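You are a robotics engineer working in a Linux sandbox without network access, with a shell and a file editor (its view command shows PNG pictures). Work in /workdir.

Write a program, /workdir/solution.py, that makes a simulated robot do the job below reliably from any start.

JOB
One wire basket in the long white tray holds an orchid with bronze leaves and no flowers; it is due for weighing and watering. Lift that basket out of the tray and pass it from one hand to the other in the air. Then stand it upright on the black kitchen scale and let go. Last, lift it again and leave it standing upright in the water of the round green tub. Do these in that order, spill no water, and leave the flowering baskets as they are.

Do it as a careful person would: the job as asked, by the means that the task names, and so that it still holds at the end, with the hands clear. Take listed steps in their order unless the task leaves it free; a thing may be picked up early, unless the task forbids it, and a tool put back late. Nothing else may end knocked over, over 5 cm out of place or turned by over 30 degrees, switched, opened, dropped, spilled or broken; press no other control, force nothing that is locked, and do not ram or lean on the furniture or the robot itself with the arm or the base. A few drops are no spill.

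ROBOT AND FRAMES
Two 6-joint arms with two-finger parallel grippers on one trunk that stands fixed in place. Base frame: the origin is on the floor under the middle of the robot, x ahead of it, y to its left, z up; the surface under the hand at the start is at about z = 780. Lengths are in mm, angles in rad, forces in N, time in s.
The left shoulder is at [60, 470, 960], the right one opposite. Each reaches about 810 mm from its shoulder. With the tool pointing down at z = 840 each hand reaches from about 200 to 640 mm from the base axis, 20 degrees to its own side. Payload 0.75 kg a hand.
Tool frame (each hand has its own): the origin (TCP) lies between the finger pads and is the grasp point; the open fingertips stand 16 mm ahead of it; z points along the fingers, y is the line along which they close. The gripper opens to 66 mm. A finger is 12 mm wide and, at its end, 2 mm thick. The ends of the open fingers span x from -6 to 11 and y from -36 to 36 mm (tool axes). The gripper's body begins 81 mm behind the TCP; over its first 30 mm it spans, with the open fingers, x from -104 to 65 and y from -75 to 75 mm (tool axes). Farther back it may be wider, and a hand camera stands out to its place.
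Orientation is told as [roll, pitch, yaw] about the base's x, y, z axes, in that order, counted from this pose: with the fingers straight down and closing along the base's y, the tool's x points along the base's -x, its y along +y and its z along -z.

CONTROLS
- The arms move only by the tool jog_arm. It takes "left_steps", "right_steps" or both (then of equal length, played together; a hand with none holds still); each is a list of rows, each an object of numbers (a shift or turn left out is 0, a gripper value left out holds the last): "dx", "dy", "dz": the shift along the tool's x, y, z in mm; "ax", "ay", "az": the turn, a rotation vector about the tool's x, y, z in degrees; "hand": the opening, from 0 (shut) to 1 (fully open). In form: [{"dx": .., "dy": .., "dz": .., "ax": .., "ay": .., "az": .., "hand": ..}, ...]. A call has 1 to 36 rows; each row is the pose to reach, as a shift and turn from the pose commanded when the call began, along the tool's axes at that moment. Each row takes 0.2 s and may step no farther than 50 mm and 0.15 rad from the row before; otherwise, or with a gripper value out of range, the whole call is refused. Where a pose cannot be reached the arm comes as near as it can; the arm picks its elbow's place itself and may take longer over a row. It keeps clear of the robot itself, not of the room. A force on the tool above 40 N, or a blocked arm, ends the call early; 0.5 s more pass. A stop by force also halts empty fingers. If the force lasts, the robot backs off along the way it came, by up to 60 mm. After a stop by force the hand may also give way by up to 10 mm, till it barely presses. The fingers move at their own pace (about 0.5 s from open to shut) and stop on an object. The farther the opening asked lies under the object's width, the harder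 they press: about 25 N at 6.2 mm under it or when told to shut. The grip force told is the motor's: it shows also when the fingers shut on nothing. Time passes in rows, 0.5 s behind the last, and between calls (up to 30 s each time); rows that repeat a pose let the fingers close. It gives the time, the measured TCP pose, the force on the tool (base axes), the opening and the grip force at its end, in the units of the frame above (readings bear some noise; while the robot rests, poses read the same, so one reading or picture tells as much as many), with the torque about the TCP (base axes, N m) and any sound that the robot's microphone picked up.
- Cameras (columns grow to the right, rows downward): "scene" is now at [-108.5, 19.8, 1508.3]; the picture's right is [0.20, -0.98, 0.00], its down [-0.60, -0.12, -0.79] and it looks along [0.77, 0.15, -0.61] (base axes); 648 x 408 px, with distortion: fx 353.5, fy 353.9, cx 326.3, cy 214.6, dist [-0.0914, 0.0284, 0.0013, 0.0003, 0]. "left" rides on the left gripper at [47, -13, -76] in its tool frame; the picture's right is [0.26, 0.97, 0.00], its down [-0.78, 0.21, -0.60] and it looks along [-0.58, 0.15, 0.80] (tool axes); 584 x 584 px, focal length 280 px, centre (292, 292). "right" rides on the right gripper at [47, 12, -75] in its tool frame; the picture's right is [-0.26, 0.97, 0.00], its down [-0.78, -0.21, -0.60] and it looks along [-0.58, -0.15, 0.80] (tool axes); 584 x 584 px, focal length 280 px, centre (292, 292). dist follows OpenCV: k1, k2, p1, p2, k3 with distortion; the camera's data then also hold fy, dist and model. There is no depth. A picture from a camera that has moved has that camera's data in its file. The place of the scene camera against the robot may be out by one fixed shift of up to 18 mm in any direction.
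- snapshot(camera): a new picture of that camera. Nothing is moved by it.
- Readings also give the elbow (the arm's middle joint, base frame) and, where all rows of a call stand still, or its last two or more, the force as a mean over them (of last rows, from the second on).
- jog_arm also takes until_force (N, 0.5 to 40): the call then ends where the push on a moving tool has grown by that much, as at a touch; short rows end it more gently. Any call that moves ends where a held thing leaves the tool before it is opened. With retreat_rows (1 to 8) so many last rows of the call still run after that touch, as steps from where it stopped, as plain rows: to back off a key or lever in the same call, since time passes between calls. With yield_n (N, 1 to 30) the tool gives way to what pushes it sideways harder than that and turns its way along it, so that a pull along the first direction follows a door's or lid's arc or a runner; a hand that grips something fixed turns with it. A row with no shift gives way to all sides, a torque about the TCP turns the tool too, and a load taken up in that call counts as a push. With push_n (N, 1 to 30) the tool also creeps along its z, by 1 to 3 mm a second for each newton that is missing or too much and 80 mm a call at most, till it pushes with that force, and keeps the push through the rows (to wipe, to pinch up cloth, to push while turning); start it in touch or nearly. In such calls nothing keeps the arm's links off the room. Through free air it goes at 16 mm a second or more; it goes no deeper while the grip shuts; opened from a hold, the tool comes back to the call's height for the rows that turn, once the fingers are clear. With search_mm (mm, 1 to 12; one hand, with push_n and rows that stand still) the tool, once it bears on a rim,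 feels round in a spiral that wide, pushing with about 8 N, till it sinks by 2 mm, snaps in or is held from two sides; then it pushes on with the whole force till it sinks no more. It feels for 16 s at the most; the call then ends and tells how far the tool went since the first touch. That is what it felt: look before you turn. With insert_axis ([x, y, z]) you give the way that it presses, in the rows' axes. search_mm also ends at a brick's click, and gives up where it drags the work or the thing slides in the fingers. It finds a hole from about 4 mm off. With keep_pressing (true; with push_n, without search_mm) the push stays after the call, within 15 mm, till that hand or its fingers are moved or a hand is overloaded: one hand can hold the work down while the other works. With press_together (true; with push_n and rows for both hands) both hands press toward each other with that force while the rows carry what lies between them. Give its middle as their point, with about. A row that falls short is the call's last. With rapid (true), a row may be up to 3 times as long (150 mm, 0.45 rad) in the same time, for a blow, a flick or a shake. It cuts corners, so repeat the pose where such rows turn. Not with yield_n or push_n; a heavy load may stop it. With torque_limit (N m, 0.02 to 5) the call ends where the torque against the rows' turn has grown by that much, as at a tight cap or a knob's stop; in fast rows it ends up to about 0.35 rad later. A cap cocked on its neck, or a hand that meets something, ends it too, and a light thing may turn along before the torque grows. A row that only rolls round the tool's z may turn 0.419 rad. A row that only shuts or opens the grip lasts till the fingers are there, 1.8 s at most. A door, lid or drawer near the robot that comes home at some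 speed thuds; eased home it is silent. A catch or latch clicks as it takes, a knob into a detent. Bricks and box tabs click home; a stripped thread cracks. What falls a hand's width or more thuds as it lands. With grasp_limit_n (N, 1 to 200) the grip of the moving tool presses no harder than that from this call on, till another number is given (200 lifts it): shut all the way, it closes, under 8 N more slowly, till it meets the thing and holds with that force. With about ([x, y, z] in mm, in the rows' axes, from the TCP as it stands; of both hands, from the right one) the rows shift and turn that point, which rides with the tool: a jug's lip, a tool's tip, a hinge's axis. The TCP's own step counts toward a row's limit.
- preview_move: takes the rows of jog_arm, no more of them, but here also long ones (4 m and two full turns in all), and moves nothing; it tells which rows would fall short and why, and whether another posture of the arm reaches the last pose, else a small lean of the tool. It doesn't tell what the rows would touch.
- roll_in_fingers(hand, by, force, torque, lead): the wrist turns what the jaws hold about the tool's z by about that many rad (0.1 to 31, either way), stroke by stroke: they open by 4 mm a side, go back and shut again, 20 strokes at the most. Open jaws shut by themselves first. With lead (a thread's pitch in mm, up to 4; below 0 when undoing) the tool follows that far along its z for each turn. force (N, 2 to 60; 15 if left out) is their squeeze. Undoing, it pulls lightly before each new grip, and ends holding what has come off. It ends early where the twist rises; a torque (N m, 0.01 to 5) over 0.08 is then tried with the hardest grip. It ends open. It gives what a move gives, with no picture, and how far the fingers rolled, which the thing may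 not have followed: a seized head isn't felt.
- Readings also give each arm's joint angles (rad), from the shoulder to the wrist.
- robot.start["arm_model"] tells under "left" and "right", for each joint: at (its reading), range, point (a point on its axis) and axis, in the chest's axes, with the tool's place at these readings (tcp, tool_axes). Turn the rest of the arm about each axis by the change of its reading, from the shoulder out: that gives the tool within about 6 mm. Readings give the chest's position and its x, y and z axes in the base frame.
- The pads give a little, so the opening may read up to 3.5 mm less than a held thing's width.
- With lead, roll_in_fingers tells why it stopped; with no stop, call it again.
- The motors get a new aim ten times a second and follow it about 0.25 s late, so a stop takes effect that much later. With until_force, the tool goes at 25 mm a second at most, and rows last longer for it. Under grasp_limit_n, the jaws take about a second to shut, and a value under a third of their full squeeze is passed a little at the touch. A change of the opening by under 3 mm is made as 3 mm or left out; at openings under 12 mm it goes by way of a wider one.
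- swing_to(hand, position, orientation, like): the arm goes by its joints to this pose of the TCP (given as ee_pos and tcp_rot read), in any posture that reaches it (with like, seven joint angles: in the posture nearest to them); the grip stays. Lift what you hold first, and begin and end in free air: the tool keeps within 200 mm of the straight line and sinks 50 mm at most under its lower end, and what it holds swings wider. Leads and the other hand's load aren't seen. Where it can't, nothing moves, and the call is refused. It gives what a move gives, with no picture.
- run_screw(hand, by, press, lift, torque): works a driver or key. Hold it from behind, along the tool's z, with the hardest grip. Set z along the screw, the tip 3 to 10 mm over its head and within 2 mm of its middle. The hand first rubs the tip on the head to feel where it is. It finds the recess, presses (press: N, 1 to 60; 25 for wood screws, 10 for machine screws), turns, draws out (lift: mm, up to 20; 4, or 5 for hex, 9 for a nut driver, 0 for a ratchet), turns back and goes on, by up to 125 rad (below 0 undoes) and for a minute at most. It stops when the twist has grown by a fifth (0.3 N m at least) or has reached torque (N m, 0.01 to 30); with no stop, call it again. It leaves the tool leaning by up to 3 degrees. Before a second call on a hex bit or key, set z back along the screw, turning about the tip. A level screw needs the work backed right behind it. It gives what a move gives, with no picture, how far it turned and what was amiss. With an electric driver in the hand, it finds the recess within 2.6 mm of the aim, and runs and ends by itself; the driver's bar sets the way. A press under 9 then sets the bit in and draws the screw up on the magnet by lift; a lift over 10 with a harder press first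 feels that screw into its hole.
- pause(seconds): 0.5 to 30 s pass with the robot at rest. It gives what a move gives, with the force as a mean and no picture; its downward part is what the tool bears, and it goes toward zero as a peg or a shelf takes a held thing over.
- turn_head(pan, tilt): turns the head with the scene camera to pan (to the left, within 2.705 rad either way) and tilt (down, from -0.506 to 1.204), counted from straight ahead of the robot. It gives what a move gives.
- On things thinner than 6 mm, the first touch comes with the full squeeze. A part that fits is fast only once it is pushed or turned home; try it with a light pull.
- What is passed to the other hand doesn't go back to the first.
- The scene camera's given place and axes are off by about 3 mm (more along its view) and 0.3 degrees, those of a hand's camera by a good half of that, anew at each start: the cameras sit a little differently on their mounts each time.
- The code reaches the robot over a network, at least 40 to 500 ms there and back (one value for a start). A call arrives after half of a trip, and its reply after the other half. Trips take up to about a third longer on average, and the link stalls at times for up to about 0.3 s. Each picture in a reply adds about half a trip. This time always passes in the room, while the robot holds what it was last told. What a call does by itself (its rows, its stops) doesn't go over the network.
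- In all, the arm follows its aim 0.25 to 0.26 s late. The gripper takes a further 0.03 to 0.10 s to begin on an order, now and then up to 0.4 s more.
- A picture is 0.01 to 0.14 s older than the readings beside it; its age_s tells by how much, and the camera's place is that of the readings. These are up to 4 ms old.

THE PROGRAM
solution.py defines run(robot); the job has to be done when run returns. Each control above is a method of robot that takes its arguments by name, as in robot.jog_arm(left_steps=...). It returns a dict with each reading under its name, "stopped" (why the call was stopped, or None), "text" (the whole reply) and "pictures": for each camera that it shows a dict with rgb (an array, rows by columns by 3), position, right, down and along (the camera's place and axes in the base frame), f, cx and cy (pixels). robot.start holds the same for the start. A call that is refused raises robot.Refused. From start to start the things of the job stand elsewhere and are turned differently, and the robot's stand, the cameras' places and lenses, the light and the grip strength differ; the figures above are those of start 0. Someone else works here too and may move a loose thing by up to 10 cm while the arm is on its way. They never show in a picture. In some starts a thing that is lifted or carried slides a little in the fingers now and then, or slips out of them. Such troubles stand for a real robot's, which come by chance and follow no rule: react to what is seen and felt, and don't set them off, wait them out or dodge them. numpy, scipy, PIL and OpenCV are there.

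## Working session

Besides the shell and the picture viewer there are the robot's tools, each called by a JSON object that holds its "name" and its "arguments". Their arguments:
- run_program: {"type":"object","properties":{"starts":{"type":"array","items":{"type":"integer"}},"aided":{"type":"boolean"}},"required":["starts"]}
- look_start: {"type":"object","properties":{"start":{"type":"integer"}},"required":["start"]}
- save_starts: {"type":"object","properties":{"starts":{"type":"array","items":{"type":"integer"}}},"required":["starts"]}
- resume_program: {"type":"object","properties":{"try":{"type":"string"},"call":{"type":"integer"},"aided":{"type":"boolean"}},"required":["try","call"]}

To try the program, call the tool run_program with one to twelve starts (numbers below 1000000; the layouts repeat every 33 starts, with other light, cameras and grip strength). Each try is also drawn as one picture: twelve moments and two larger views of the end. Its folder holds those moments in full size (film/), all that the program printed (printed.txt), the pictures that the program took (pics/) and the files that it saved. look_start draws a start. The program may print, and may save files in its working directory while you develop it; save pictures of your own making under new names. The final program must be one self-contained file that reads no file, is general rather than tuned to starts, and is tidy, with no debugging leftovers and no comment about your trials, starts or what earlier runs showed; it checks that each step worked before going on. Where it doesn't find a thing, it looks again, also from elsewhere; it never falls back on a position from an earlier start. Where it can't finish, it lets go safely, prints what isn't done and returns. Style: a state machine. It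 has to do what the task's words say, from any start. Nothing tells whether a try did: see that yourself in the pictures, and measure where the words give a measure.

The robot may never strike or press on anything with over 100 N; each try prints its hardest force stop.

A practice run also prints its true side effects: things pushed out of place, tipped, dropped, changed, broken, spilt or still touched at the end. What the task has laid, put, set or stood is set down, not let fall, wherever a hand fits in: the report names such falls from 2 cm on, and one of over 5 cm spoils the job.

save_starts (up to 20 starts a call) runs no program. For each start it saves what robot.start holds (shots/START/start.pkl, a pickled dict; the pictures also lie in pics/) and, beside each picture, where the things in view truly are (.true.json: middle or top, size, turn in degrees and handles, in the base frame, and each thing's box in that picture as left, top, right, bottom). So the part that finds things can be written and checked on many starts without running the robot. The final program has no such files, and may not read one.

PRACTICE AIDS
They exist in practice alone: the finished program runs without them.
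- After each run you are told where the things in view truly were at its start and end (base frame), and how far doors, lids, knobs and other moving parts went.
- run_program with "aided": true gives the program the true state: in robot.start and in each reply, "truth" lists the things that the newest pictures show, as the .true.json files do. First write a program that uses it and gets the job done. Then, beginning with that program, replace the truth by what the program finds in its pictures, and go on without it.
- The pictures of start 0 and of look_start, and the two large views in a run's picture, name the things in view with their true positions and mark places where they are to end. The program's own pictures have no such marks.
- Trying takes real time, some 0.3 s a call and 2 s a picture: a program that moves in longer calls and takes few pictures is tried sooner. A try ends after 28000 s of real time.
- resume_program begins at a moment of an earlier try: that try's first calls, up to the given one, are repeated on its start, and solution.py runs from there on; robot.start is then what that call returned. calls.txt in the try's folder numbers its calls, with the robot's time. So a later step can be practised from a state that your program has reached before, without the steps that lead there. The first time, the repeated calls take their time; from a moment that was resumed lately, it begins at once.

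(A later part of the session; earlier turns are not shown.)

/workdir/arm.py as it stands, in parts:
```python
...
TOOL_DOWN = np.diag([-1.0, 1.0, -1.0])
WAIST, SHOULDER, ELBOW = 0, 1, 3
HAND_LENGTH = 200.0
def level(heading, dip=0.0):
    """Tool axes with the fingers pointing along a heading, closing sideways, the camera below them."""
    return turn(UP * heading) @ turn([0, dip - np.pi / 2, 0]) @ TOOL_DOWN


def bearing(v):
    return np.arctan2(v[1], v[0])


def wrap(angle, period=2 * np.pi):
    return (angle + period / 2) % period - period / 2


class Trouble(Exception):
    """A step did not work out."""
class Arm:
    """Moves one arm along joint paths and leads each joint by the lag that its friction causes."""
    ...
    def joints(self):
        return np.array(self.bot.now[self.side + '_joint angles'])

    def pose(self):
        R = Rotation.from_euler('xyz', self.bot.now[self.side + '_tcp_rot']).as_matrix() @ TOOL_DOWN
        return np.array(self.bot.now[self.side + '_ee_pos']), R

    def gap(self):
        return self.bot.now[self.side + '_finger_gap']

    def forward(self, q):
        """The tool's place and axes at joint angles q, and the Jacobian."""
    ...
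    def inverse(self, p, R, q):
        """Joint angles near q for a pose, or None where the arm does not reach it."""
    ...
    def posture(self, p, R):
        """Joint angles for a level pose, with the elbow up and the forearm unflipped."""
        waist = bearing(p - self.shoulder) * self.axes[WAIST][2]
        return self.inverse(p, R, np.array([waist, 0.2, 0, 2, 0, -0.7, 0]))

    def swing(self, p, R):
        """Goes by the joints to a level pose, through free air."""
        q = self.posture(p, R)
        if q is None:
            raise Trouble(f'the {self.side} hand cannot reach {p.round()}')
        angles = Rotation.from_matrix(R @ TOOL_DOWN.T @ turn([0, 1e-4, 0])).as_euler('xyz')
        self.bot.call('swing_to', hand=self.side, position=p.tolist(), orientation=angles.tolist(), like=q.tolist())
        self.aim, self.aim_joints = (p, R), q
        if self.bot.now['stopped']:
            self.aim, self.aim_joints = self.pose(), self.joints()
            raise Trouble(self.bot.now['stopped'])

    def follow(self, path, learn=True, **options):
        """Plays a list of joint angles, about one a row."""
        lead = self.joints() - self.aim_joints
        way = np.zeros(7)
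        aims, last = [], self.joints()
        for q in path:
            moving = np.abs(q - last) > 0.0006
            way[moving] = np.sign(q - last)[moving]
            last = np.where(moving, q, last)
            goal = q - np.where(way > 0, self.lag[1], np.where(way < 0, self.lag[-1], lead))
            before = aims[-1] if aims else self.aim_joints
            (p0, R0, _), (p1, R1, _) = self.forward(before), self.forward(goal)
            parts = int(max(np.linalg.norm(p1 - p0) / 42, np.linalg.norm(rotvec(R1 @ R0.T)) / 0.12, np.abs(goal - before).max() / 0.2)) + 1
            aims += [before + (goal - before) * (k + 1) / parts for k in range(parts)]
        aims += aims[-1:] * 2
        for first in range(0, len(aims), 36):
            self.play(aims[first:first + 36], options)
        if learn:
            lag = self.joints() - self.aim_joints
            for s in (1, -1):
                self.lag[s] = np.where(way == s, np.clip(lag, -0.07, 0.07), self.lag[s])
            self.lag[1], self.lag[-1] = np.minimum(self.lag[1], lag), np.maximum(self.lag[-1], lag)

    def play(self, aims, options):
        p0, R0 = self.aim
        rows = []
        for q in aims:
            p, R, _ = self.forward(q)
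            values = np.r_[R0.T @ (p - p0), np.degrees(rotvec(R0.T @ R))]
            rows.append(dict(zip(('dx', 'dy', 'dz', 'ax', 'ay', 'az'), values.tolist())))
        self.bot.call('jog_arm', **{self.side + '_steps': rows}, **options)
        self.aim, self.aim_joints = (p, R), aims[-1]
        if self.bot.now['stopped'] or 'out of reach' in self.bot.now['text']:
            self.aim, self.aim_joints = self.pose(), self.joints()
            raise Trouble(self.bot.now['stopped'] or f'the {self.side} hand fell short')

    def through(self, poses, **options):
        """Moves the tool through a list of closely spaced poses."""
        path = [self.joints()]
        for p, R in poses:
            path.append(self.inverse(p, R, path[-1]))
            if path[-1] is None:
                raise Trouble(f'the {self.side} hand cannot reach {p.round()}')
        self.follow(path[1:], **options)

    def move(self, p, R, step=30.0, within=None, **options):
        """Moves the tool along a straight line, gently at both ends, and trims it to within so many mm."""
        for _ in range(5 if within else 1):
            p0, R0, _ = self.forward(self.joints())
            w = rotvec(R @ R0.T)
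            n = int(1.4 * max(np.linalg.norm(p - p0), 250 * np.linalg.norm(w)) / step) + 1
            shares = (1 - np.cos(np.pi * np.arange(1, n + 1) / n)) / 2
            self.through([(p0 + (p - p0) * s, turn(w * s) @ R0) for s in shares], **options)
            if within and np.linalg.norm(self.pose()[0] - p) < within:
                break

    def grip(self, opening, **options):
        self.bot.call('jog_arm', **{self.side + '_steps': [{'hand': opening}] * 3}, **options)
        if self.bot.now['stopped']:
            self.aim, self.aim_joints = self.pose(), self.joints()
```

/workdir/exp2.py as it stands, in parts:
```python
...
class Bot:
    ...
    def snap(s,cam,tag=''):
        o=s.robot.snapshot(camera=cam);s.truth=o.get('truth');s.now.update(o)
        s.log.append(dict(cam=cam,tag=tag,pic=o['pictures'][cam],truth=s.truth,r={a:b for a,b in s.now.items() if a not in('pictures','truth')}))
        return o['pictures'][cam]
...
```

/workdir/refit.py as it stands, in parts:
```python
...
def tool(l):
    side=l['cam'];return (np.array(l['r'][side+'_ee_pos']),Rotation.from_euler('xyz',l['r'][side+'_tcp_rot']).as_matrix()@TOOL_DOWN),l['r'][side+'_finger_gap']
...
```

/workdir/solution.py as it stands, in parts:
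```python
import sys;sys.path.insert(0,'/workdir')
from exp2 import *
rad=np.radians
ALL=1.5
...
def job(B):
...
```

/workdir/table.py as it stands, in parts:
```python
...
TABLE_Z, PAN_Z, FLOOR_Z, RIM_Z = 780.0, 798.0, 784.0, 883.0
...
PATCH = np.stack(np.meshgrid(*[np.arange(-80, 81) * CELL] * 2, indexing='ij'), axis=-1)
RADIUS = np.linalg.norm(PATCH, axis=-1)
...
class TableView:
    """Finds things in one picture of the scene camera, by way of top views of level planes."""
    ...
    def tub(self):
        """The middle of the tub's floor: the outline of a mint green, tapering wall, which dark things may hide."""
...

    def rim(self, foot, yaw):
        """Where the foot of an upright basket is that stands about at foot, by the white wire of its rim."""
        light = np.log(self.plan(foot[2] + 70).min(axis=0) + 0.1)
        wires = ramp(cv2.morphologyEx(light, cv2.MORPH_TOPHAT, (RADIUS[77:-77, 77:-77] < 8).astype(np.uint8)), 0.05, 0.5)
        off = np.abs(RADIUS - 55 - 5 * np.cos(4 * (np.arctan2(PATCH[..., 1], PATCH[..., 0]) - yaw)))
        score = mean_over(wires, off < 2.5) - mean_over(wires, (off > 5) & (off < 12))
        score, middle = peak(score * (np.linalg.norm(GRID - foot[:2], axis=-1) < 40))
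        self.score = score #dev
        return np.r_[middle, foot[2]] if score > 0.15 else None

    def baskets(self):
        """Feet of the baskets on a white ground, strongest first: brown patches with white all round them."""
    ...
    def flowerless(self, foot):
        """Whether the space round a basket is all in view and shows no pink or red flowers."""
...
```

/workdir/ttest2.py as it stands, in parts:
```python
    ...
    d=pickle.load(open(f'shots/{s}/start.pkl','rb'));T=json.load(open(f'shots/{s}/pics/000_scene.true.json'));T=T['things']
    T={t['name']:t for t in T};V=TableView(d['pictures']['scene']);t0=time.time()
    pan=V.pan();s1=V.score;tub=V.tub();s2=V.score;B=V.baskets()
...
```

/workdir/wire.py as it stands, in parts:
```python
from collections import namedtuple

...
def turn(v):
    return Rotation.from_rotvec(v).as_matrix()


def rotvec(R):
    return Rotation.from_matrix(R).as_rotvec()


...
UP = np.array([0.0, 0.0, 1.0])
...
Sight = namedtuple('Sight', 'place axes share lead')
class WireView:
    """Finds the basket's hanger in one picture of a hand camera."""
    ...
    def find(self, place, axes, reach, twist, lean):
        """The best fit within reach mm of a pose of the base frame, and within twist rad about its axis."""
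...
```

```bash
cd /workdir; cp solution.py exp3.py; cat > main.py <<'E'
from table import *

# The foot's middle from the collar in the hanger's axes, and the turn of the top ring's plane against them.
FOOT, RING_TURN = np.array([-3.2, 8.4, -223.0]), np.radians(-12)
# The neck hold: the fingers close loosely on the wires under the collar, so that the loops cannot pass.
NECK, NECK_DIP, NECK_GAP = np.array([-13.0, 0.0, -12.0]), np.radians(-10), 18.0
# The ring hold: the fingers pinch the top ring this far above the collar.
RING_HEIGHT, RING_DIP = 32.0, np.radians(15)
OPEN, REACH, ANY_TURN = 66.0, 860.0, 1.5
TABLE_GAZE, TRAY_GAZE = (-0.1, 0.85), (0.45, 0.62)
STEPS = ('lift the basket out of the tray', 'pass it to the other hand', 'stand it on the scale', 'stand it in the tub')
LIFTED, PASSED, WEIGHED, SOAKING = 1, 2, 3, 4


class Link:
    """Calls the robot and keeps its newest readings."""

    def __init__(self, robot):
        self.robot, self.now = robot, dict(robot.start)

    def call(self, control, **arguments):
        try:
            self.now.update(getattr(self.robot, control)(**arguments))
        except self.robot.Refused as refusal:
            raise Trouble(f'{control} was refused: {refusal}')
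        dev.called(self, control, arguments) #dev

    def picture(self, camera):
        self.call('snapshot', camera=camera)
        return self.now['pictures'][camera]


class Job:
    """The state machine: each state does one step, checks it and returns the next state."""

    def __init__(self, robot):
        self.bot = Link(robot)
        self.left, self.right = Arm(self.bot, 'left'), Arm(self.bot, 'right')
        self.hand = self.left
        self.done = 0
        self.gaze = self.pan = self.tub = None
        self.shift = np.zeros(3)  # from places in the scene picture to places as the right hand reads them
        self.knot = None          # the hanger as last seen, in the base frame
        self.hold = None          # the hanger in the axes of the hand that holds it
        self.ring_height = RING_HEIGHT

    def run(self):
        state, visits = self.prepare, Counter()
        while state:
            visits[state] += 1
            if visits[state] > (25 if state == self.recover else 8):
                state = self.give_up
            dev.state(self, state) #dev
            try:
                state = state()
            except Trouble as trouble:
                print(f'{state.__name__}: {trouble}')
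                state = self.recover

    # ---- Seeing

    def search(self, name, find, gaze):
        """Looks with the scene camera, and to the sides if need be, until find has found the thing."""
        for pan, tilt in np.add(gaze, [(0, 0), (0.2, -0.08), (-0.2, 0.08), (0.5, -0.15), (-0.5, -0.15)]).tolist():
            if self.gaze != (pan, tilt):
                self.bot.call('turn_head', pan=pan, tilt=tilt)
                self.gaze = pan, tilt
            view = TableView(self.bot.picture('scene'))
            found = find(view)
            dev.found(self, name, found, view) #dev
            if found is not None:
                return found
        raise Trouble(f'the {name} is not to be seen')

    def standing_basket(self, view):
        """The foot of the flowerless basket: at first the clearest one, later the nearest to its last place."""
        feet = [foot for foot in view.baskets() if view.flowerless(foot) and self.hand.radius(foot) < REACH]
        if self.done:
            feet += [view.rim(place) for place in (view.pan(), view.tub()) if place is not None]
        feet = [foot for foot in feet if foot is not None]
        if self.knot:
            feet.sort(key=lambda foot: np.linalg.norm(foot - self.foot()))
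        return feet[0] if feet else None

    def track(self, arm, reach, twist=0.2, lean=0.1):
        """Finds the hanger anew with a hand's camera. A faint fit counts only where the hanger was expected."""
        if self.knot.lead < 8 and arm.gap() > OPEN - 5:
            twist = ANY_TURN
        view = WireView(self.bot.picture(arm.side), arm.pose(), arm.gap())
        sight = view.find(self.knot.place, self.knot.axes, reach, twist, lean)
        moved = np.linalg.norm(sight.place - self.knot.place)
        seen = sight.share > 0.55 or sight.share > np.interp(moved, [6, 30], [0.27, 0.5]) and moved < reach
        dev.seen(self, arm, sight, seen, (self.knot.place, self.knot.axes, reach, twist, lean)) #dev
        if seen:
            self.knot = sight if twist == ANY_TURN else sight._replace(lead=self.knot.lead)
        return seen

    def expect(self, foot):
        """Assumes an upright basket of unknown turn on this foot."""
        self.knot = Sight(foot - FOOT[2] * UP, np.eye(3), 0.0, 0.0)

    def yaw(self):
        return bearing(self.knot.axes[:, 0])

    def foot(self):
        return self.knot.place + turn(self.yaw() * UP) @ FOOT

    def note_hold(self):
        p, R = self.hand.pose()
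        self.hold = R.T @ (self.knot.place - p), R.T @ self.knot.axes

    def follow_hand(self):
        """Moves the expected hanger along with the hand that holds it."""
        p, R = self.hand.pose()
        self.knot = self.knot._replace(place=p + R @ self.hold[0], axes=R @ self.hold[1])

    def pinching(self):
        return self.hand.gap() < NECK_GAP / 2

    def holding(self):
        """Whether the neck is still in the fingers: they feel it, or else the camera sees it there."""
        self.follow_hand()
        if self.hand.gap() > NECK_GAP + 0.6:
            return True
        p, R = self.hand.pose()
        return self.track(self.hand, 20, 0.4, 0.15) and np.linalg.norm(R.T @ (self.knot.place - p) - NECK) < 25

    # ---- Moving

    def carry(self, p, R):
        """Carries the basket along a straight line in growing hops, and feels for it after each."""
        for hop in range(60, 600, 60):
            p0, R0 = self.hand.pose()
            share = min(1.0, hop / max(np.linalg.norm(p - p0), 1))
            self.hand.move(p0 + share * (p - p0), turn(share * rotvec(R @ R0.T)) @ R0, step=20)
            self.follow_hand()
            if not self.pinching() and not self.holding():
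                raise Trouble('the basket slipped out')
            if share == 1:
                return

    def hover(self, name, find):
        """Brings the held basket over a thing, looks whether that is still there, and returns its place."""
        for _ in range(4):
            place = self.search(name, find, TABLE_GAZE)
            self.follow_hand()
            goal, foot = place + self.shift, self.foot()
            if np.linalg.norm((goal - foot)[:2]) < 8:
                return place
            goal[2] = foot[2]
            p, R = self.hand.pose()
            swing = turn((bearing(goal - self.hand.shoulder) - bearing(foot - self.hand.shoulder)) * UP)
            self.carry(goal + swing @ (p - foot), swing @ R)
            self.hand.move(goal + swing @ (p - foot), swing @ R, within=3)
        raise Trouble(f'the basket does not come to rest over the {name}')

    def set_down(self, z):
        """Lowers the held basket onto a surface at height z, lets go and checks that it stands upright."""
        self.follow_hand()
        touched = self.hand.lower(self.foot()[2] - z + 30)
        self.follow_hand()
        dev.note(self, f'touched {touched} at {self.foot()[2] - z:.1f}') #dev
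        if not touched or self.foot()[2] > z + 25:
            raise Trouble('the basket met something too early' if touched else 'the basket did not touch down')
        self.let_go()
        self.knot = self.knot._replace(axes=turn(self.yaw() * UP))
        if not self.track(self.hand, 40, 0.4) or self.knot.axes[2, 2] < np.cos(0.2) or abs(self.foot()[2] - z) > 25:
            raise Trouble('the basket does not stand upright')

    def let_go(self):
        self.hand.grip(1)
        self.hold = None
        self.hand.back_off(110)

    # ---- States

    def prepare(self):
        """Takes the right hand out of the view and finds the scale and the tub."""
        self.right.ready(np.radians(25))
        self.pan = self.search('scale', TableView.pan, TABLE_GAZE)
        self.tub = self.search('tub', TableView.tub, TABLE_GAZE)
        return self.locate

    def locate(self):
        """Finds the basket with the scene camera."""
        in_tray = self.knot is None or self.foot()[1] > self.pan[1] + 120
        self.expect(self.search('basket', self.standing_basket, TRAY_GAZE if in_tray else TABLE_GAZE))
        return self.approach

    def approach(self):
        """Brings the hand's camera in front of the hanger and finds it there."""
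        heading = bearing(self.knot.place - self.hand.shoulder)
        if self.hand.pose()[1][2, 2] < -0.5:
            self.hand.ready(heading)
        back = np.clip(self.hand.radius(self.knot.place) - 420, 120, 170)
        for aside in (0, 0.25):
            R = level(heading + aside, NECK_DIP)
            self.hand.move(self.knot.place - R @ NECK - back * level(heading + aside)[:, 2], R)
            if self.track(self.hand, 70) and self.knot.share > 0.55:
                return self.grasp
        return self.locate

    def grasp(self):
        """Moves the fingers round the neck, looking on the way, and closes them on two of its flat sides."""
        radial = bearing(self.knot.place - self.hand.shoulder)
        limit = np.interp(self.hand.radius(self.knot.place), [760, 790], [0.35, 0])
        heading = radial + np.clip(wrap(self.yaw() + np.pi / 4 - radial, np.pi / 2), -limit, limit)
        R = level(heading, NECK_DIP)
        for back in (100, 45, 0, 0, 0):
            self.hand.move(self.knot.place - R @ NECK - back * level(heading)[:, 2], R, within=None if back else 1.5)
            if not self.track(self.hand, 35):
                raise Trouble('the hanger is no longer where it was')
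            p, axes = self.hand.pose()
            miss = np.linalg.norm(axes.T @ (self.knot.place - p) - NECK)
            if miss < 4:
                break
        if miss > 9:
            raise Trouble('the fingers do not get round the neck')
        self.hand.grip(NECK_GAP / OPEN)
        self.note_hold()
        if self.hand.gap() > NECK_GAP + 12 or not self.holding():
            self.let_go()
            raise Trouble('the fingers missed the neck')
        return self.lift

    def lift(self):
        """Raises the basket clear of the tray's or the tub's rim."""
        self.follow_hand()
        rise = (RIM_Z + 35 if self.done >= PASSED else FLOOR_Z + 95) - self.foot()[2]
        self.hand.rise(max(rise, 0))
        if not self.holding():
            raise Trouble('the basket did not come up')
        self.done = max(self.done, LIFTED)
        return {LIFTED: self.present, PASSED: self.weigh, WEIGHED: self.soak}[self.done]

    def present(self):
        """Holds the basket in the air over the scale, with its top ring turned edge-on to the right hand."""
        for aside in (0.1, 0.7, np.inf):
            p, R = self.left.pose()
            wrist = p - HAND_LENGTH * R[:, 2]
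            heading = max(bearing(wrist - self.left.shoulder) - aside, -np.pi / 2)
            clear = np.linalg.norm((wrist + HAND_LENGTH * level(heading)[:, 2] - self.tub)[:2]) > 190
            if clear and heading < bearing(R[:, 2]) - 0.05:
                self.left.turn_wrist(heading, NECK_DIP)
                if not self.holding():
                    raise Trouble('the basket slipped out')
        self.pan = self.search('scale', TableView.pan, TABLE_GAZE)
        self.follow_hand()
        if self.track(self.left, 15, 0.4, 0.15):
            self.note_hold()
        R = level(-self.spread() / 2, NECK_DIP)
        p = self.pan + (65 - FOOT[2]) * UP - R @ NECK
        self.carry(np.r_[p[:2], max(p[2], self.left.pose()[0][2])], R)
        self.carry(p, R)
        return self.take

    def spread(self):
        """The angle from the left hand's heading to the right hand's at which the ring can be pinched."""
        ring = wrap(self.yaw() + RING_TURN - bearing(self.left.pose()[1][:, 2]), np.pi)
        return np.pi + np.clip(ring, np.radians(-47), np.radians(25))

    def take(self):
        """Pinches the top ring with the right hand."""
        heading = bearing(self.left.pose()[1][:, 2]) + self.spread()
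        R, ahead = level(heading, RING_DIP), level(heading)[:, 2]
        self.knot = self.knot._replace(place=self.left.pose()[0] + self.left.pose()[1] @ NECK)
        for back, reach in ((130, 50), (70, 25), (35, 15), (0, 10), (0, 10)):
            p = self.knot.place + self.ring_height * self.knot.axes[:, 2] + (4 - back) * ahead
            self.right.move(p, R, within=None if back else 1.5)
            if not self.track(self.right, reach, 0.3, 0.15) and back > 35:
                raise Trouble('the right hand does not see the hanger')
        self.right.grip(0)
        if self.right.gap() > 5:
            self.ring_height += 3
            raise Trouble('the right hand caught the loops')
        return self.hand_over

    def hand_over(self):
        """Tries the pinch over the loosened left fingers, which would catch the loops, then takes them away."""
        p, R = self.right.pose()
        pinch = R.T @ (self.knot.place - p), R.T @ self.knot.axes
        self.follow_hand()
        self.track(self.left, 15, 0.4, 0.15)
        height = self.knot.place[2] - self.left.pose()[0][2]
        self.left.grip(34 / OPEN)
        self.right.move(p + 10 * UP, R, within=3)
        seen = self.track(self.left, 25, 0.6, 0.15)
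        dev.note(self, f'pinch test {seen} {self.knot.place[2] - self.left.pose()[0][2] - height:.1f}') #dev
        if not seen or self.knot.place[2] - self.left.pose()[0][2] < height - 4:
            self.left.grip(NECK_GAP / OPEN)
            raise Trouble('the right hand does not hold the ring')
        self.let_go()
        self.hand, self.hold, self.done = self.right, pinch, PASSED
        self.track(self.left, 25, 0.4, 0.15) #dev
        self.left.move(self.left.shoulder + [340, -110, 160], level(np.radians(-40)))
        return self.weigh

    def weigh(self):
        """Stands the basket on the scale, and learns from it how the scene camera's places lie to the hand's."""
        self.hover('scale', TableView.pan)
        self.set_down(PAN_Z)
        self.bot.call('pause', seconds=2)
        self.pan = self.search('scale', TableView.pan, TABLE_GAZE)
        view = TableView(self.bot.picture('scene'))
        foot = view.rim(np.r_[self.foot()[:2], PAN_Z], self.yaw())
        dev.found(self, 'rim', foot, view) #dev
        if foot is not None:
            self.shift = np.clip(self.foot() - foot, -25, 25) * [1, 1, 0]
        if np.abs(self.foot() - self.shift - self.pan)[:2].max() > 38:
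            raise Trouble('the basket is not on the middle of the scale')
        self.done = WEIGHED
        return self.grasp

    def soak(self):
        """Stands the basket in the tub."""
        self.tub = self.hover('tub', TableView.tub)
        self.set_down(FLOOR_Z)
        return self.finish

    def finish(self):
        """Takes the hand clear and checks that the basket is in the tub."""
        self.right.back_off(30)
        p, R = self.right.pose()
        self.right.move(p + 130 * UP, level(bearing(R[:, 2])))
        self.tub = self.search('tub', TableView.tub, TABLE_GAZE)
        dev.note(self, f'off the middle {self.foot() - self.shift - self.tub}') #dev
        if np.linalg.norm((self.foot() - self.shift - self.tub)[:2]) > 55:
            raise Trouble('the basket is not in the tub')
        self.done = SOAKING
        print('The basket has been passed, weighed and stands in the tub.')

    def recover(self):
        """Goes on with the basket if it is still held; else draws back and looks for it below."""
        if self.tub is None:
            return self.prepare
        if self.knot is None:
            return self.locate
        if self.hand is self.left and np.linalg.norm(self.right.pose()[0] - self.left.pose()[0]) < 120:
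            self.right.grip(1)
            self.right.back_off(130)
        if self.hold and self.pinching():
            self.follow_hand()
            self.hand.lower(self.foot()[2] - TABLE_Z)
        elif self.hold and self.holding():
            return self.lift
        if self.hold:
            self.follow_hand()
        self.hand.grip(1)
        self.hold = None
        self.hand.back_off(max(0, 150 - np.linalg.norm((self.knot.place - self.hand.pose()[0])[:2])))
        on_scale = np.abs(self.foot() - self.pan)[:2].max() < 90
        self.expect(np.r_[self.foot()[:2], PAN_Z if on_scale else FLOOR_Z])
        return self.approach

    def give_up(self):
        """Sets a held basket down, frees the hands and tells what is left."""
        try:
            if self.hold:
                self.follow_hand()
                self.hand.lower(self.foot()[2] - TABLE_Z + 20)
                self.let_go()
        except Trouble as trouble:
            print(f'letting go: {trouble}')
        print('Not done: ' + '; '.join(STEPS[self.done:]) + '.')


def run(robot):
    Job(robot).run()
E
python3 - <<'E'
s=open('arm.py').read()
a=s.index('    def swing(self, p, R):');b=s.index('    def follow(self')
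s=s[:a]+'''    def radius(self, p):
        return np.linalg.norm((p - self.shoulder)[:2])

    def ready(self, heading):
        """Swings by the joints to a level pose well above the table."""
        R = level(heading)
        angles = Rotation.from_matrix(R @ TOOL_DOWN.T @ turn([0, 1e-4, 0])).as_euler('xyz')
        for reach, height in ((420, 170), (480, 220), (380, 250)):
            p = self.shoulder + reach * R[:, 2] + height * UP
            q = self.posture(p, R)
            try:
                self.bot.call('swing_to', hand=self.side, position=p.tolist(), orientation=angles.tolist(), like=q.tolist())
            except Trouble:
                continue
            self.aim, self.aim_joints = (p, R), q
            return self.check()
        raise Trouble(f'the {self.side} hand cannot swing to a level pose')

    def check(self):
        """A call that was stopped or fell short leaves the arm's aim where the arm is."""
        if self.bot.now['stopped'] or 'out of reach' in self.bot.now['text']:
            self.aim, self.aim_joints = self.pose(), self.joints()
            raise Trouble(self.bot.now['stopped'] or f'the {self.side} hand fell short')

'''+s[b:]
s=s.replace('''        if self.bot.now['stopped'] or 'out of reach' in self.bot.now['text']:
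            self.aim, self.aim_joints = self.pose(), self.joints()
            raise Trouble(self.bot.now['stopped'] or f'the {self.side} hand fell short')

    def through''','''        self.check()

    def through''')
s=s.replace('def follow(self, path, learn=True, **options):','def follow(self, path):').replace('self.play(aims[first:first + 36], options)','self.play(aims[first:first + 36])')
s=s.replace('''        if learn:
            lag = self.joints() - self.aim_joints
            for s in (1, -1):
                self.lag[s] = np.where(way == s, np.clip(lag, -0.07, 0.07), self.lag[s])
            self.lag[1], self.lag[-1] = np.minimum(self.lag[1], lag), np.maximum(self.lag[-1], lag)
''','''        lag = self.joints() - self.aim_joints
        for s in (1, -1):
            self.lag[s] = np.where(way == s, np.clip(lag, -0.07, 0.07), self.lag[s])
        self.lag[1], self.lag[-1] = np.minimum(self.lag[1], lag), np.maximum(self.lag[-1], lag)
''')
s=s.replace('def play(self, aims, options):','def play(self, aims):').replace("rows}, **options)","rows})").replace('def through(self, poses, **options):','def through(self, poses):').replace('self.follow(path[1:], **options)','self.follow(path[1:])').replace(', within=None, **options):',', within=None):').replace('for s in shares], **options)','for s in shares])')
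a=s.index('    def grip(self')
s=s[:a]+'''    def back_off(self, distance):
        p, R = self.pose()
        if distance > 0:
            self.move(p - distance * level(bearing(R[:, 2]))[:, 2], R, step=20)

    def rise(self, height):
        """Raises the tool. Far out the shoulder cannot lift a load, so there the elbow does it alone."""
        p, R = self.pose()
        top = p[2] + height
        if self.radius(p) < 690:
            return self.move(p + height * UP, R, step=20, within=6)
        for _ in range(5):
            q, poses = self.joints(), []
            if self.pose()[0][2] > top - 6:
                return
            while q[ELBOW] > 0.2 and (not poses or poses[-1][0][2] < top):
                q[ELBOW] -= 0.025
                p, tipped, _ = self.forward(q)
                poses.append((p + HAND_LENGTH * (R[:, 2] - tipped[:, 2]), R))
            if poses:
                self.through(poses)

    def turn_wrist(self, heading, dip):
        """Turns the level tool about the wrist, which brings a load in without work for the shoulder."""
        p, R = self.pose()
        wrist, start, path = p - HAND_LENGTH * R[:, 2], bearing(R[:, 2]), [self.joints()]
        for angle in np.linspace(start, heading, int(abs(heading - start) / 0.05) + 2)[1:]:
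            R = level(angle, dip)
            q = self.inverse(wrist + HAND_LENGTH * R[:, 2], R, path[-1])
            if q is not None:
                path.append(np.r_[path[0][:ELBOW + 1], q[ELBOW + 1:]])
        self.follow(path[1:] or path)

    def lower(self, depth):
        """Sinks in short steps by depth at most; tells whether the tool was held up on the way."""
        p, R = self.pose()
        self.move(p - 8 * UP, R)
        lag, q, least = self.joints() - self.aim_joints, self.joints(), 0
        start = self.pose()[0][2]
        for z in np.arange(start - 6, p[2] - depth - 6, -6):
            q = self.inverse(np.r_[p[:2], z], R, q)
            if q is None:
                raise Trouble(f'the {self.side} hand cannot go lower')
            self.play([q - lag] * 2)
            behind = self.pose()[0][2] - z
            dev.lowered(self, behind) #dev
            least = min(least + 0.7, behind)
            if behind - least > 8:
                self.play([self.inverse(np.r_[p[:2], z + behind - least - 2], R, q) - lag] * 2)
                return True
        return False

    def grip(self, opening):
        self.bot.call('jog_arm', **{self.side + '_steps': [{'hand': opening}] * 3})
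        self.check()
'''
open('arm.py','w').write(s)
s=open('table.py').read()
s=s.replace("def rim(self, foot, yaw):","def rim(self, foot, yaw=None):").replace("""        off = np.abs(RADIUS - 55 - 5 * np.cos(4 * (np.arctan2(PATCH[..., 1], PATCH[..., 0]) - yaw)))
""","""        corners = 0 if yaw is None else np.cos(4 * (np.arctan2(PATCH[..., 1], PATCH[..., 0]) - yaw))
        off = np.abs(RADIUS - 55 - 5 * corners)
""")
open('table.py','w').write(s)
s=open('wire.py').read().replace('import namedtuple','import Counter, namedtuple');open('wire.py','w').write(s)
E
cat > devlog.py <<'E'
import pickle,numpy as np
np.set_printoptions(precision=1,suppress=True,linewidth=170)
log=[];moves=[];G={}
def bear(v): return np.degrees(np.arctan2(v[1],v[0]))
def strip(d): return {a:b for a,b in d.items() if a not in('pictures','truth')}
def thing(now,n):
    t=[t for t in now.get('truth') or [] if t['name']==n]
    return t[0] if t else None
def tb(now):
    b=thing(now,'bronze wing basket')
    if not b: return ''
    return f" TRUE {np.array(b['handles'][0])} yaw {b['yaw']+45:.0f} tilt {b['tilt']} foot {b['foot_top_z'][0]:.0f}"
def called(link,name,kw):
    now=link.now;moves.append((name,kw,strip(now)))
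    if name=='snapshot': log.append(dict(cam=kw['camera'],tag=G.get('state',''),pic=now['pictures'][kw['camera']],truth=now.get('truth'),r=strip(now),call=len(moves)))
    snd=[l for l in now['text'].split('\n') if 'sound' in l]
    if now['stopped'] or snd: print('!!',len(moves),name,now['stopped'],snd)
def state(job,s):
    G['state']=s.__name__;n=job.bot.now
    print(f"== {s.__name__} t={n['time']:.0f} call {len(moves)} gaps {n['left_finger_gap']} {n['right_finger_gap']} N {n['left_gripper_force']} {n['right_gripper_force']}")
def found(job,name,f,view):
    now=job.bot.now;t=thing(now,{'scale':'kitchen scale pan','tub':'soak tub'}.get(name,'bronze wing basket'))
    t=t and np.array(t.get('top') or t['centre'])
    print(f' [{len(log)-1}] found',name,f,np.round(getattr(view,'score',0),2).tolist(),'' if t is None or f is None else f'err {(f-t)[:2]}',tb(now) if name!='basket' else '')
    log[-1]['found']=(name,f)
def seen(job,A,S,ok,prior):
    log[-1]['fit']=tuple(S);log[-1]['prior']=prior;p,R=A.pose()
    print(f' [{len(log)-1}] {A.side[0].upper()} {"ok" if ok else "NO"} %.2f %.0f'%(S.share,S.lead),S.place,'d%.0f'%np.linalg.norm(S.place-prior[0]),'tool',R.T@(S.place-p),'yaw %.0f'%bear(S.axes[:,0]),'up',S.axes[:2,2]*57.3,'head %.0f'%bear(R[:,2]),'gap',A.gap(),tb(job.bot.now))
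def note(job,text): print(' ',text,G.pop('low',''))
def lowered(A,b): G['low']=G.get('low','')+' %.1f'%b
def save(): pickle.dump((log,moves),open('log.pkl','wb'))
E
cat > build.py <<'E'
import sys,re
final='final' in sys.argv
parts=[]
for f in ('wire','arm','table','main'):
    s=open(f+'.py').read()
    s=re.sub(r'^from (wire|arm|table) import \*\n+','',s)
    if final: s=''.join(l for l in s.splitlines(True) if not l.rstrip().endswith('#dev'))
    parts.append(s.strip('\n'))
s='\n\n\n'.join(parts)+'\n'
if not final:
    s="import sys;sys.path.insert(0,'/workdir')\nimport devlog as dev,importlib;importlib.reload(dev)\n"+s.replace('    Job(robot).run()','    try: Job(robot).run()\n    finally: dev.save()')
compile(s,'solution.py','exec');open('solution.py','w').write(s);print(len(s.splitlines()),'lines')
E
python3 build.py; python3 - <<'E'
import pickle
from arm import *
class B: now=pickle.load(open('shots/0/start.pkl','rb'))
np.set_printoptions(precision=0,suppress=True)
A=Arm(B,'right');print(np.degrees(A.limits).T)
for r,h,d in ((420,170,0),(480,220,0),(380,250,0),(420,40,-10),(380,40,-10),(350,40,-10),(800,40,-10),(780,40,-10)):
    R=level(.4,np.radians(d));q=A.posture(A.shoulder+r*level(.4)[:,2]+h*UP,R);print(r,h,q is not None and np.degrees(q))
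A=Arm(B,'left');print(np.degrees(A.posture(A.shoulder+[340,-110,160],level(np.radians(-40)))))
E
```

```text
904 lines
[[-175. -104.    0.    2. -175. -105. -175.]
 [ 175.   70.    0.  178.  175.  126.  175.]]
420 170 [ 23. -21.   0. 137.  -0. -26.  -0.]
480 220 [ 23. -13.   0. 119.  -0. -17.  -0.]
380 250 [ 23. -34.   0. 130.  -0.  -6.   0.]
420 40 [ 23.  10.   0. 148.  -0. -78.  -0.]
380 40 [ 23.   6.   0. 156.  -0. -82.  -0.]
350 40 [ 23.   3.   0. 162.  -0. -85.  -0.]
800 40 False
780 40 [ 23.  63.   0.  43.  -0. -25.  -0.]
[ -6. -26.   0. 143. -66. -51.  55.]
```

```bash
cd /workdir; sed -i 's/((420, 170), (480, 220), (380, 250))/((420, 170), (480, 200), (400, 130))/' arm.py; python3 build.py
```

```text
904 lines
```

{"name": "run_program", "arguments": {"starts": [0,7], "aided": true}}

```text
start 0: the program ran to its end; ended at 92 s after 45 calls; force stops 6, the hardest at 40 N; side effects: basket bronze is still touched; picture: runs/011_start0/film.png
truly, at the start (base frame, mm): bronze wing basket middle [757.0, 221.0, 914.0], turned 14.0 degrees; kitchen scale pan top [428.0, 20.0, 798.0], turned -90.0 degrees; soak tub top [530.0, -200.0, 784.0], turned -90.0 degrees; kitchen scale tare button middle [324.0, -35.0, 799.0], slid to -0.0 (shut 0.0, open 2.0); kitchen scale middle [410.0, 20.0, 789.0], turned -90.0 degrees; soaking tub middle [530.0, -200.0, 831.0], turned -90.0 degrees; feed meter key middle [580.0, 24.0, 797.0], slid to -0.0 (shut 0.0, open 2.0)
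truly, at the end (base frame, mm): bronze wing basket middle [582.0, 39.0, 947.0], turned -88.0 degrees; kitchen scale pan top [428.0, 20.0, 798.0], turned -90.0 degrees; soak tub top [530.0, -200.0, 784.0], turned -90.0 degrees; bronze wing label middle [591.0, 26.0, 956.0], turned to -0.1 degrees (shut -35.0, open 50.0); bronze wing orchid middle [558.0, 49.0, 887.0], turned -88.0 degrees; feed meter middle [580.0, 86.0, 788.0], turned -90.0 degrees; long orchid leaf middle [797.0, -189.0, 1049.0], turned to -0.0 degrees (shut -60.0, open 70.0); long orchid leaf middle [833.0, -179.0, 1003.0], turned to 0.0 degrees (shut -60.0, open 70.0); long orchid leaf middle [852.0, -154.0, 998.0], turned to -0.0 degrees (shut -60.0, open 70.0); long orchid leaf middle [862.0, -142.0, 1033.0], turned to -0.0 degrees (shut -60.0, open 70.0); soaking tub middle [530.0, -200.0, 831.0], turned -90.0 degrees; kitchen scale middle [410.0, 20.0, 789.0], turned -90.0 degrees; long orchid leaf middle [829.0, -200.0, 1000.0], turned to 0.0 degrees (shut -60.0, open 70.0); long orchid leaf middle [739.0, -261.0, 938.0], turned to 0.0 degrees (shut -60.0, open 70.0); long orchid leaf middle [853.0, -182.0, 967.0], turned to 0.0 degrees (shut -60.0, open 70.0); long orchid leaf middle [775.0, -246.0, 938.0], turned to 0.0 degrees (shut -60.0, open 70.0)
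truly, parts that move: kitchen scale tare button slides from 0 (shut) to 2 (open) mm: -0 at the start, -0 to -0 on the way, -0 at the end; feed meter key slides from 0 (shut) to 2 (open) mm: -0 at the start, -0 to -0 on the way, -0 at the end; long orchid leaf turns from -60 (shut) to 70 (open) degrees: -0 at the start, -0 to -0 on the way, -0 at the end; long orchid leaf turns from -60 (shut) to 70 (open) degrees: 0 at the start, 0 to 0 on the way, 0 at the end; long orchid leaf turns from -60 (shut) to 70 (open) degrees: 0 at the start, 0 to 0 on the way, 0 at the end; long orchid leaf turns from -60 (shut) to 70 (open) degrees: -0 at the start, -0 to -0 on the way, -0 at the end; long orchid leaf turns from -60 (shut) to 70 (open) degrees: 0.1 at the start, 0.1 to 0.1 on the way, 0.1 at the end; plant mister trigger turns from 0 (shut) to 20 (open) degrees: -0 at the start, -0 to -0 on the way, -0 at the end
tool [ -1.5  -4.4 -21.5] yaw -49 up [ 0.8 -3.8] head -90 gap 20.0  TRUE [ 603.   24. 1131.] yaw -41 tilt 10 foot 901
!! 36 jog_arm stopped in row 3 (left hand): the force on the tool passed its limit at 40 N (the readings are from after the stop); the commanded pose is now the measured one []
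present: stopped in row 3 (left hand): the force on the tool passed its limit at 40 N (the readings are from after the stop); the commanded pose is now the measured one
== recover t=75 call 36 gaps 20.0 66.0 N 10.0 0.1
== lift t=75 call 36 gaps 20.0 66.0 N 10.0 0.1
== present t=78 call 37 gaps 20.0 66.0 N 9.5 0.1
 [15] found scale [433.  25. 798.] 0.6700000166893005 err [5. 5.]  TRUE [ 603.   23. 1125.] yaw -42 tilt 13 foot 893
 [16] L ok 0.53 11 [ 581.6   23.8 1102.3] d3 tool [  1.   -4.6 -23.1] yaw -49 up [ 4.6 -6.1] head -90 gap 20.0  TRUE [ 603.   23. 1124.] yaw -42 tilt 13 foot 892
!! 40 jog_arm stopped in row 3 (left hand): the force on the tool passed its limit at 40 N (the readings are from after the stop); the commanded pose is now the measured one []
present: stopped in row 3 (left hand): the force on the tool passed its limit at 40 N (the readings are from after the stop); the commanded pose is now the measured one
== recover t=82 call 40 gaps 19.5 66.0 N 6.9 0.1
== lift t=82 call 40 gaps 19.5 66.0 N 6.9 0.1
lift: the left hand fell short
== recover t=87 call 42 gaps 19.5 66.0 N 7.8 0.1
== lift t=87 call 42 gaps 19.5 66.0 N 7.8 0.1
!! 43 jog_arm stopped in row 3 (left hand): the arm was blocked; the commanded pose is now the measured one []
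lift: stopped in row 3 (left hand): the arm was blocked; the commanded pose is now the measured one
== recover t=88 call 43 gaps 19.5 66.0 N 7.4 0.0
== lift t=88 call 43 gaps 19.5 66.0 N 7.4 0.0
!! 44 jog_arm stopped in row 5 (left hand): the arm was blocked; the commanded pose is now the measured one []
lift: stopped in row 5 (left hand): the arm was blocked; the commanded pose is now the measured one
== recover t=90 call 44 gaps 19.5 66.0 N 7.1 0.1
== give_up t=90 call 44 gaps 19.5 66.0 N 7.1 0.1
!! 45 jog_arm stopped in row 3 (left hand): the force on the tool passed its limit at 40 N (the readings are from after the stop); the commanded pose is now the measured one []
letting go: stopped in row 3 (left hand): the force on the tool passed its limit at 40 N (the readings are from after the stop); the commanded pose is now the measured one
Not done: pass it to the other hand; stand it on the scale; stand it in the tub.

start 7: the program ran to its end; ended at 190 s after 125 calls; force stops 0; side effects: none; picture: runs/011_start7/film.png
truly, at the start (base frame, mm): bronze wing basket middle [677.0, 227.0, 914.0], turned 124.0 degrees; kitchen scale pan top [378.0, 20.0, 798.0], turned -90.0 degrees; soak tub top [480.0, -200.0, 784.0], turned -90.0 degrees; kitchen scale tare button middle [274.0, -35.0, 799.0], slid to -0.0 (shut 0.0, open 2.0); soaking tub middle [480.0, -200.0, 831.0], turned -90.0 degrees; kitchen scale middle [360.0, 20.0, 789.0], turned -90.0 degrees; feed meter middle [530.0, 86.0, 788.0], turned -90.0 degrees; long orchid leaf middle [657.0, -294.0, 927.0], turned to -0.0 degrees (shut -60.0, open 70.0); long orchid leaf middle [689.0, -261.0, 938.0], turned to 0.0 degrees (shut -60.0, open 70.0); long orchid leaf middle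 [708.0, -280.0, 945.0], turned to 0.0 degrees (shut -60.0, open 70.0); long orchid leaf middle [747.0, -189.0, 1049.0], turned to -0.0 degrees (shut -60.0, open 70.0); long orchid leaf middle [725.0, -246.0, 938.0], turned to 0.0 degrees (shut -60.0, open 70.0); lava stone middle [668.0, 667.0, 829.0], turned -105.0 degrees; rose skirt label middle [710.0, 621.0, 930.0], turned to -0.0 degrees (shut -35.0, open 50.0); long orchid leaf middle [726.0, -289.0, 943.0], turned to 0.1 degrees (shut -60.0, open 70.0); lava stone middle [670.0, 640.0, 829.0], turned 85.0 degrees
truly, at the end (base frame, mm): bronze wing basket middle [489.0, -209.0, 913.0], turned 44.0 degrees; kitchen scale pan top [378.0, 20.0, 798.0], turned -90.0 degrees; soak tub top [480.0, -200.0, 784.0], turned -90.0 degrees; bronze wing label middle [495.0, -201.0, 927.0], turned to -2.3 degrees (shut -35.0, open 50.0); long orchid leaf middle [657.0, -294.0, 927.0], turned to -0.0 degrees (shut -60.0, open 70.0); bronze wing orchid middle [487.0, -211.0, 853.0], turned 46.0 degrees; soaking tub middle [480.0, -200.0, 831.0], turned -90.0 degrees; long orchid leaf middle [689.0, -261.0, 938.0], turned to 0.0 degrees (shut -60.0, open 70.0); long orchid leaf middle [708.0, -280.0, 945.0], turned to 0.0 degrees (shut -60.0, open 70.0); long orchid leaf middle [747.0, -189.0, 1049.0], turned to -0.0 degrees (shut -60.0, open 70.0); long orchid leaf middle [726.0, -289.0, 943.0], turned to 0.1 degrees (shut -60.0, open 70.0); long orchid leaf middle [725.0, -246.0, 938.0], turned to 0.0 degrees (shut -60.0, open 70.0); plant mister trigger middle [565.0, -596.0, 960.0], turned to -0.0 degrees (shut 0.0, open 20.0); spiral notebook middle [380.0, -496.0, 787.0], turned -90.0 degrees; long orchid leaf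 middle [779.0, -200.0, 1000.0], turned to 0.0 degrees (shut -60.0, open 70.0); long orchid leaf middle [783.0, -179.0, 1003.0], turned to 0.0 degrees (shut -60.0, open 70.0)
truly, parts that move: kitchen scale tare button slides from 0 (shut) to 2 (open) mm: -0 at the start, -0 to -0 on the way, -0 at the end; long orchid leaf turns from -60 (shut) to 70 (open) degrees: -0 at the start, -0 to -0 on the way, -0 at the end; long orchid leaf turns from -60 (shut) to 70 (open) degrees: 0 at the start, 0 to 0 on the way, 0 at the end; long orchid leaf turns from -60 (shut) to 70 (open) degrees: 0 at the start, 0 to 0 on the way, 0 at the end; long orchid leaf turns from -60 (shut) to 70 (open) degrees: -0 at the start, -0 to -0 on the way, -0 at the end; long orchid leaf turns from -60 (shut) to 70 (open) degrees: 0 at the start, 0 to 0 on the way, 0 at the end; rose skirt label turns from -35 (shut) to 50 (open) degrees: -0 at the start, -0 to -0 on the way, -0 at the end; long orchid leaf turns from -60 (shut) to 70 (open) degrees: 0.1 at the start, 0.1 to 0.1 on the way, 0.1 at the end
 -5.1] yaw 121 up [-1.7  1. ] head -100 gap 33.6  TRUE [ 384.   18. 1087.] yaw 119 tilt 4 foot 860
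  pinch test True 14.2 
 [23] L ok 0.67 1 [ 389.2   31.6 1101.6] d6 tool [ -1.8  -3.  100.6] yaw 121 up [-1.6  2.3] head -100 gap 65.7  TRUE [ 384.   18. 1091.] yaw 119 tilt 4 foot 863
== weigh t=98 call 55 gaps 65.7 2.3 N 0.0 23.8
 [24] found scale [390.5  32.5 798. ] 0.7200000286102295 err [12.5 12.5]  TRUE [ 384.   18. 1094.] yaw 119 tilt 4 foot 866
 [25] found scale [390.5  32.5 798. ] 0.7200000286102295 err [12.5 12.5]  TRUE [ 402.   43. 1094.] yaw 118 tilt 4 foot 866
  touched True at 0.1  0.5 1.0 0.2 0.7 1.0 1.5 0.4 0.9 1.0 2.1 7.8 13.6
 [26] R ok 0.70 0 [ 389.    47.4 1018.9] d8 tool [ 15.3   4.1 123.2] yaw 116 up [-2.3 -0.4] head 103 gap 65.9  TRUE [ 397.   56. 1021.] yaw 117 tilt 0 foot 798
 [27] found scale [390.5  32.5 798. ] 0.7900000214576721 err [12.5 12.5]  TRUE [ 397.   56. 1021.] yaw 117 tilt 0 foot 798
 [28] found rim [395.  60. 798.] 0.25 err [ 4. 11.]  TRUE [ 397.   56. 1021.] yaw 117 tilt 0 foot 798
== grasp t=125 call 79 gaps 65.7 65.9 N 0.0 0.1
 [29] R ok 0.81 7 [ 388.8   55.6 1022.3] d9 tool [13.2  7.2 92.6] yaw 117 up [-2.7  0.6] head 70 gap 65.9  TRUE [ 397.   56. 1021.] yaw 117 tilt 0 foot 798
 [30] R ok 0.81 6 [ 388.3   55.1 1020.7] d2 tool [-1.9  1.6 29.7] yaw 117 up [-2.9  0.2] head 71 gap 65.9  TRUE [ 397.   56. 1021.] yaw 117 tilt 0 foot 798
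 [31] R ok 0.71 2 [ 388.3   56.7 1023. ] d3 tool [-15.4  -0.9 -10.5] yaw 117 up [-4.1 -1.2] head 71 gap 65.9  TRUE [ 397.   56. 1021.] yaw 117 tilt 0 foot 798
== lift t=140 call 86 gaps 65.7 20.1 N 0.0 9.3
== soak t=145 call 88 gaps 65.7 20.1 N 0.1 9.2
 [32] found tub [ 492.5 -190.   784. ] [0.47999998927116394, 0.6800000071525574] err [12.5 10. ]  TRUE [ 395.   57. 1140.] yaw 116 tilt 1 foot 916
 [33] found tub [ 487.5 -187.5  784. ] [0.5899999737739563, 0.7300000190734863] err [ 7.5 12.5]  TRUE [ 497. -208. 1140.] yaw 89 tilt 1 foot 916
  touched True at 1.5  0.1 0.4 0.7 0.1 0.4 -0.2 0.5 0.1 0.9 0.5 0.0 0.7 0.1 0.6 0.3 0.9 1.4 2.1 1.9 2.8 2.1 7.3 12.9
 [34] R ok 0.84 6 [ 489.4 -206.2 1008.6] d1 tool [16.8 -1.3 92.9] yaw 90 up [-2.1  1.6] head 45 gap 65.7  TRUE [ 497. -206. 1007.] yaw 89 tilt 0 foot 784
== finish t=183 call 122 gaps 65.7 65.7 N 0.0 0.1
 [35] found tub [ 487.5 -190.   784. ] [0.6100000143051147, 0.47999998927116394] err [ 7.5 10. ]  TRUE [ 497. -206. 1007.] yaw 89 tilt 0 foot 784
  off the middle [ 5.6 -0.3  1.6] 
The basket has been passed, weighed and stands in the tub.
```

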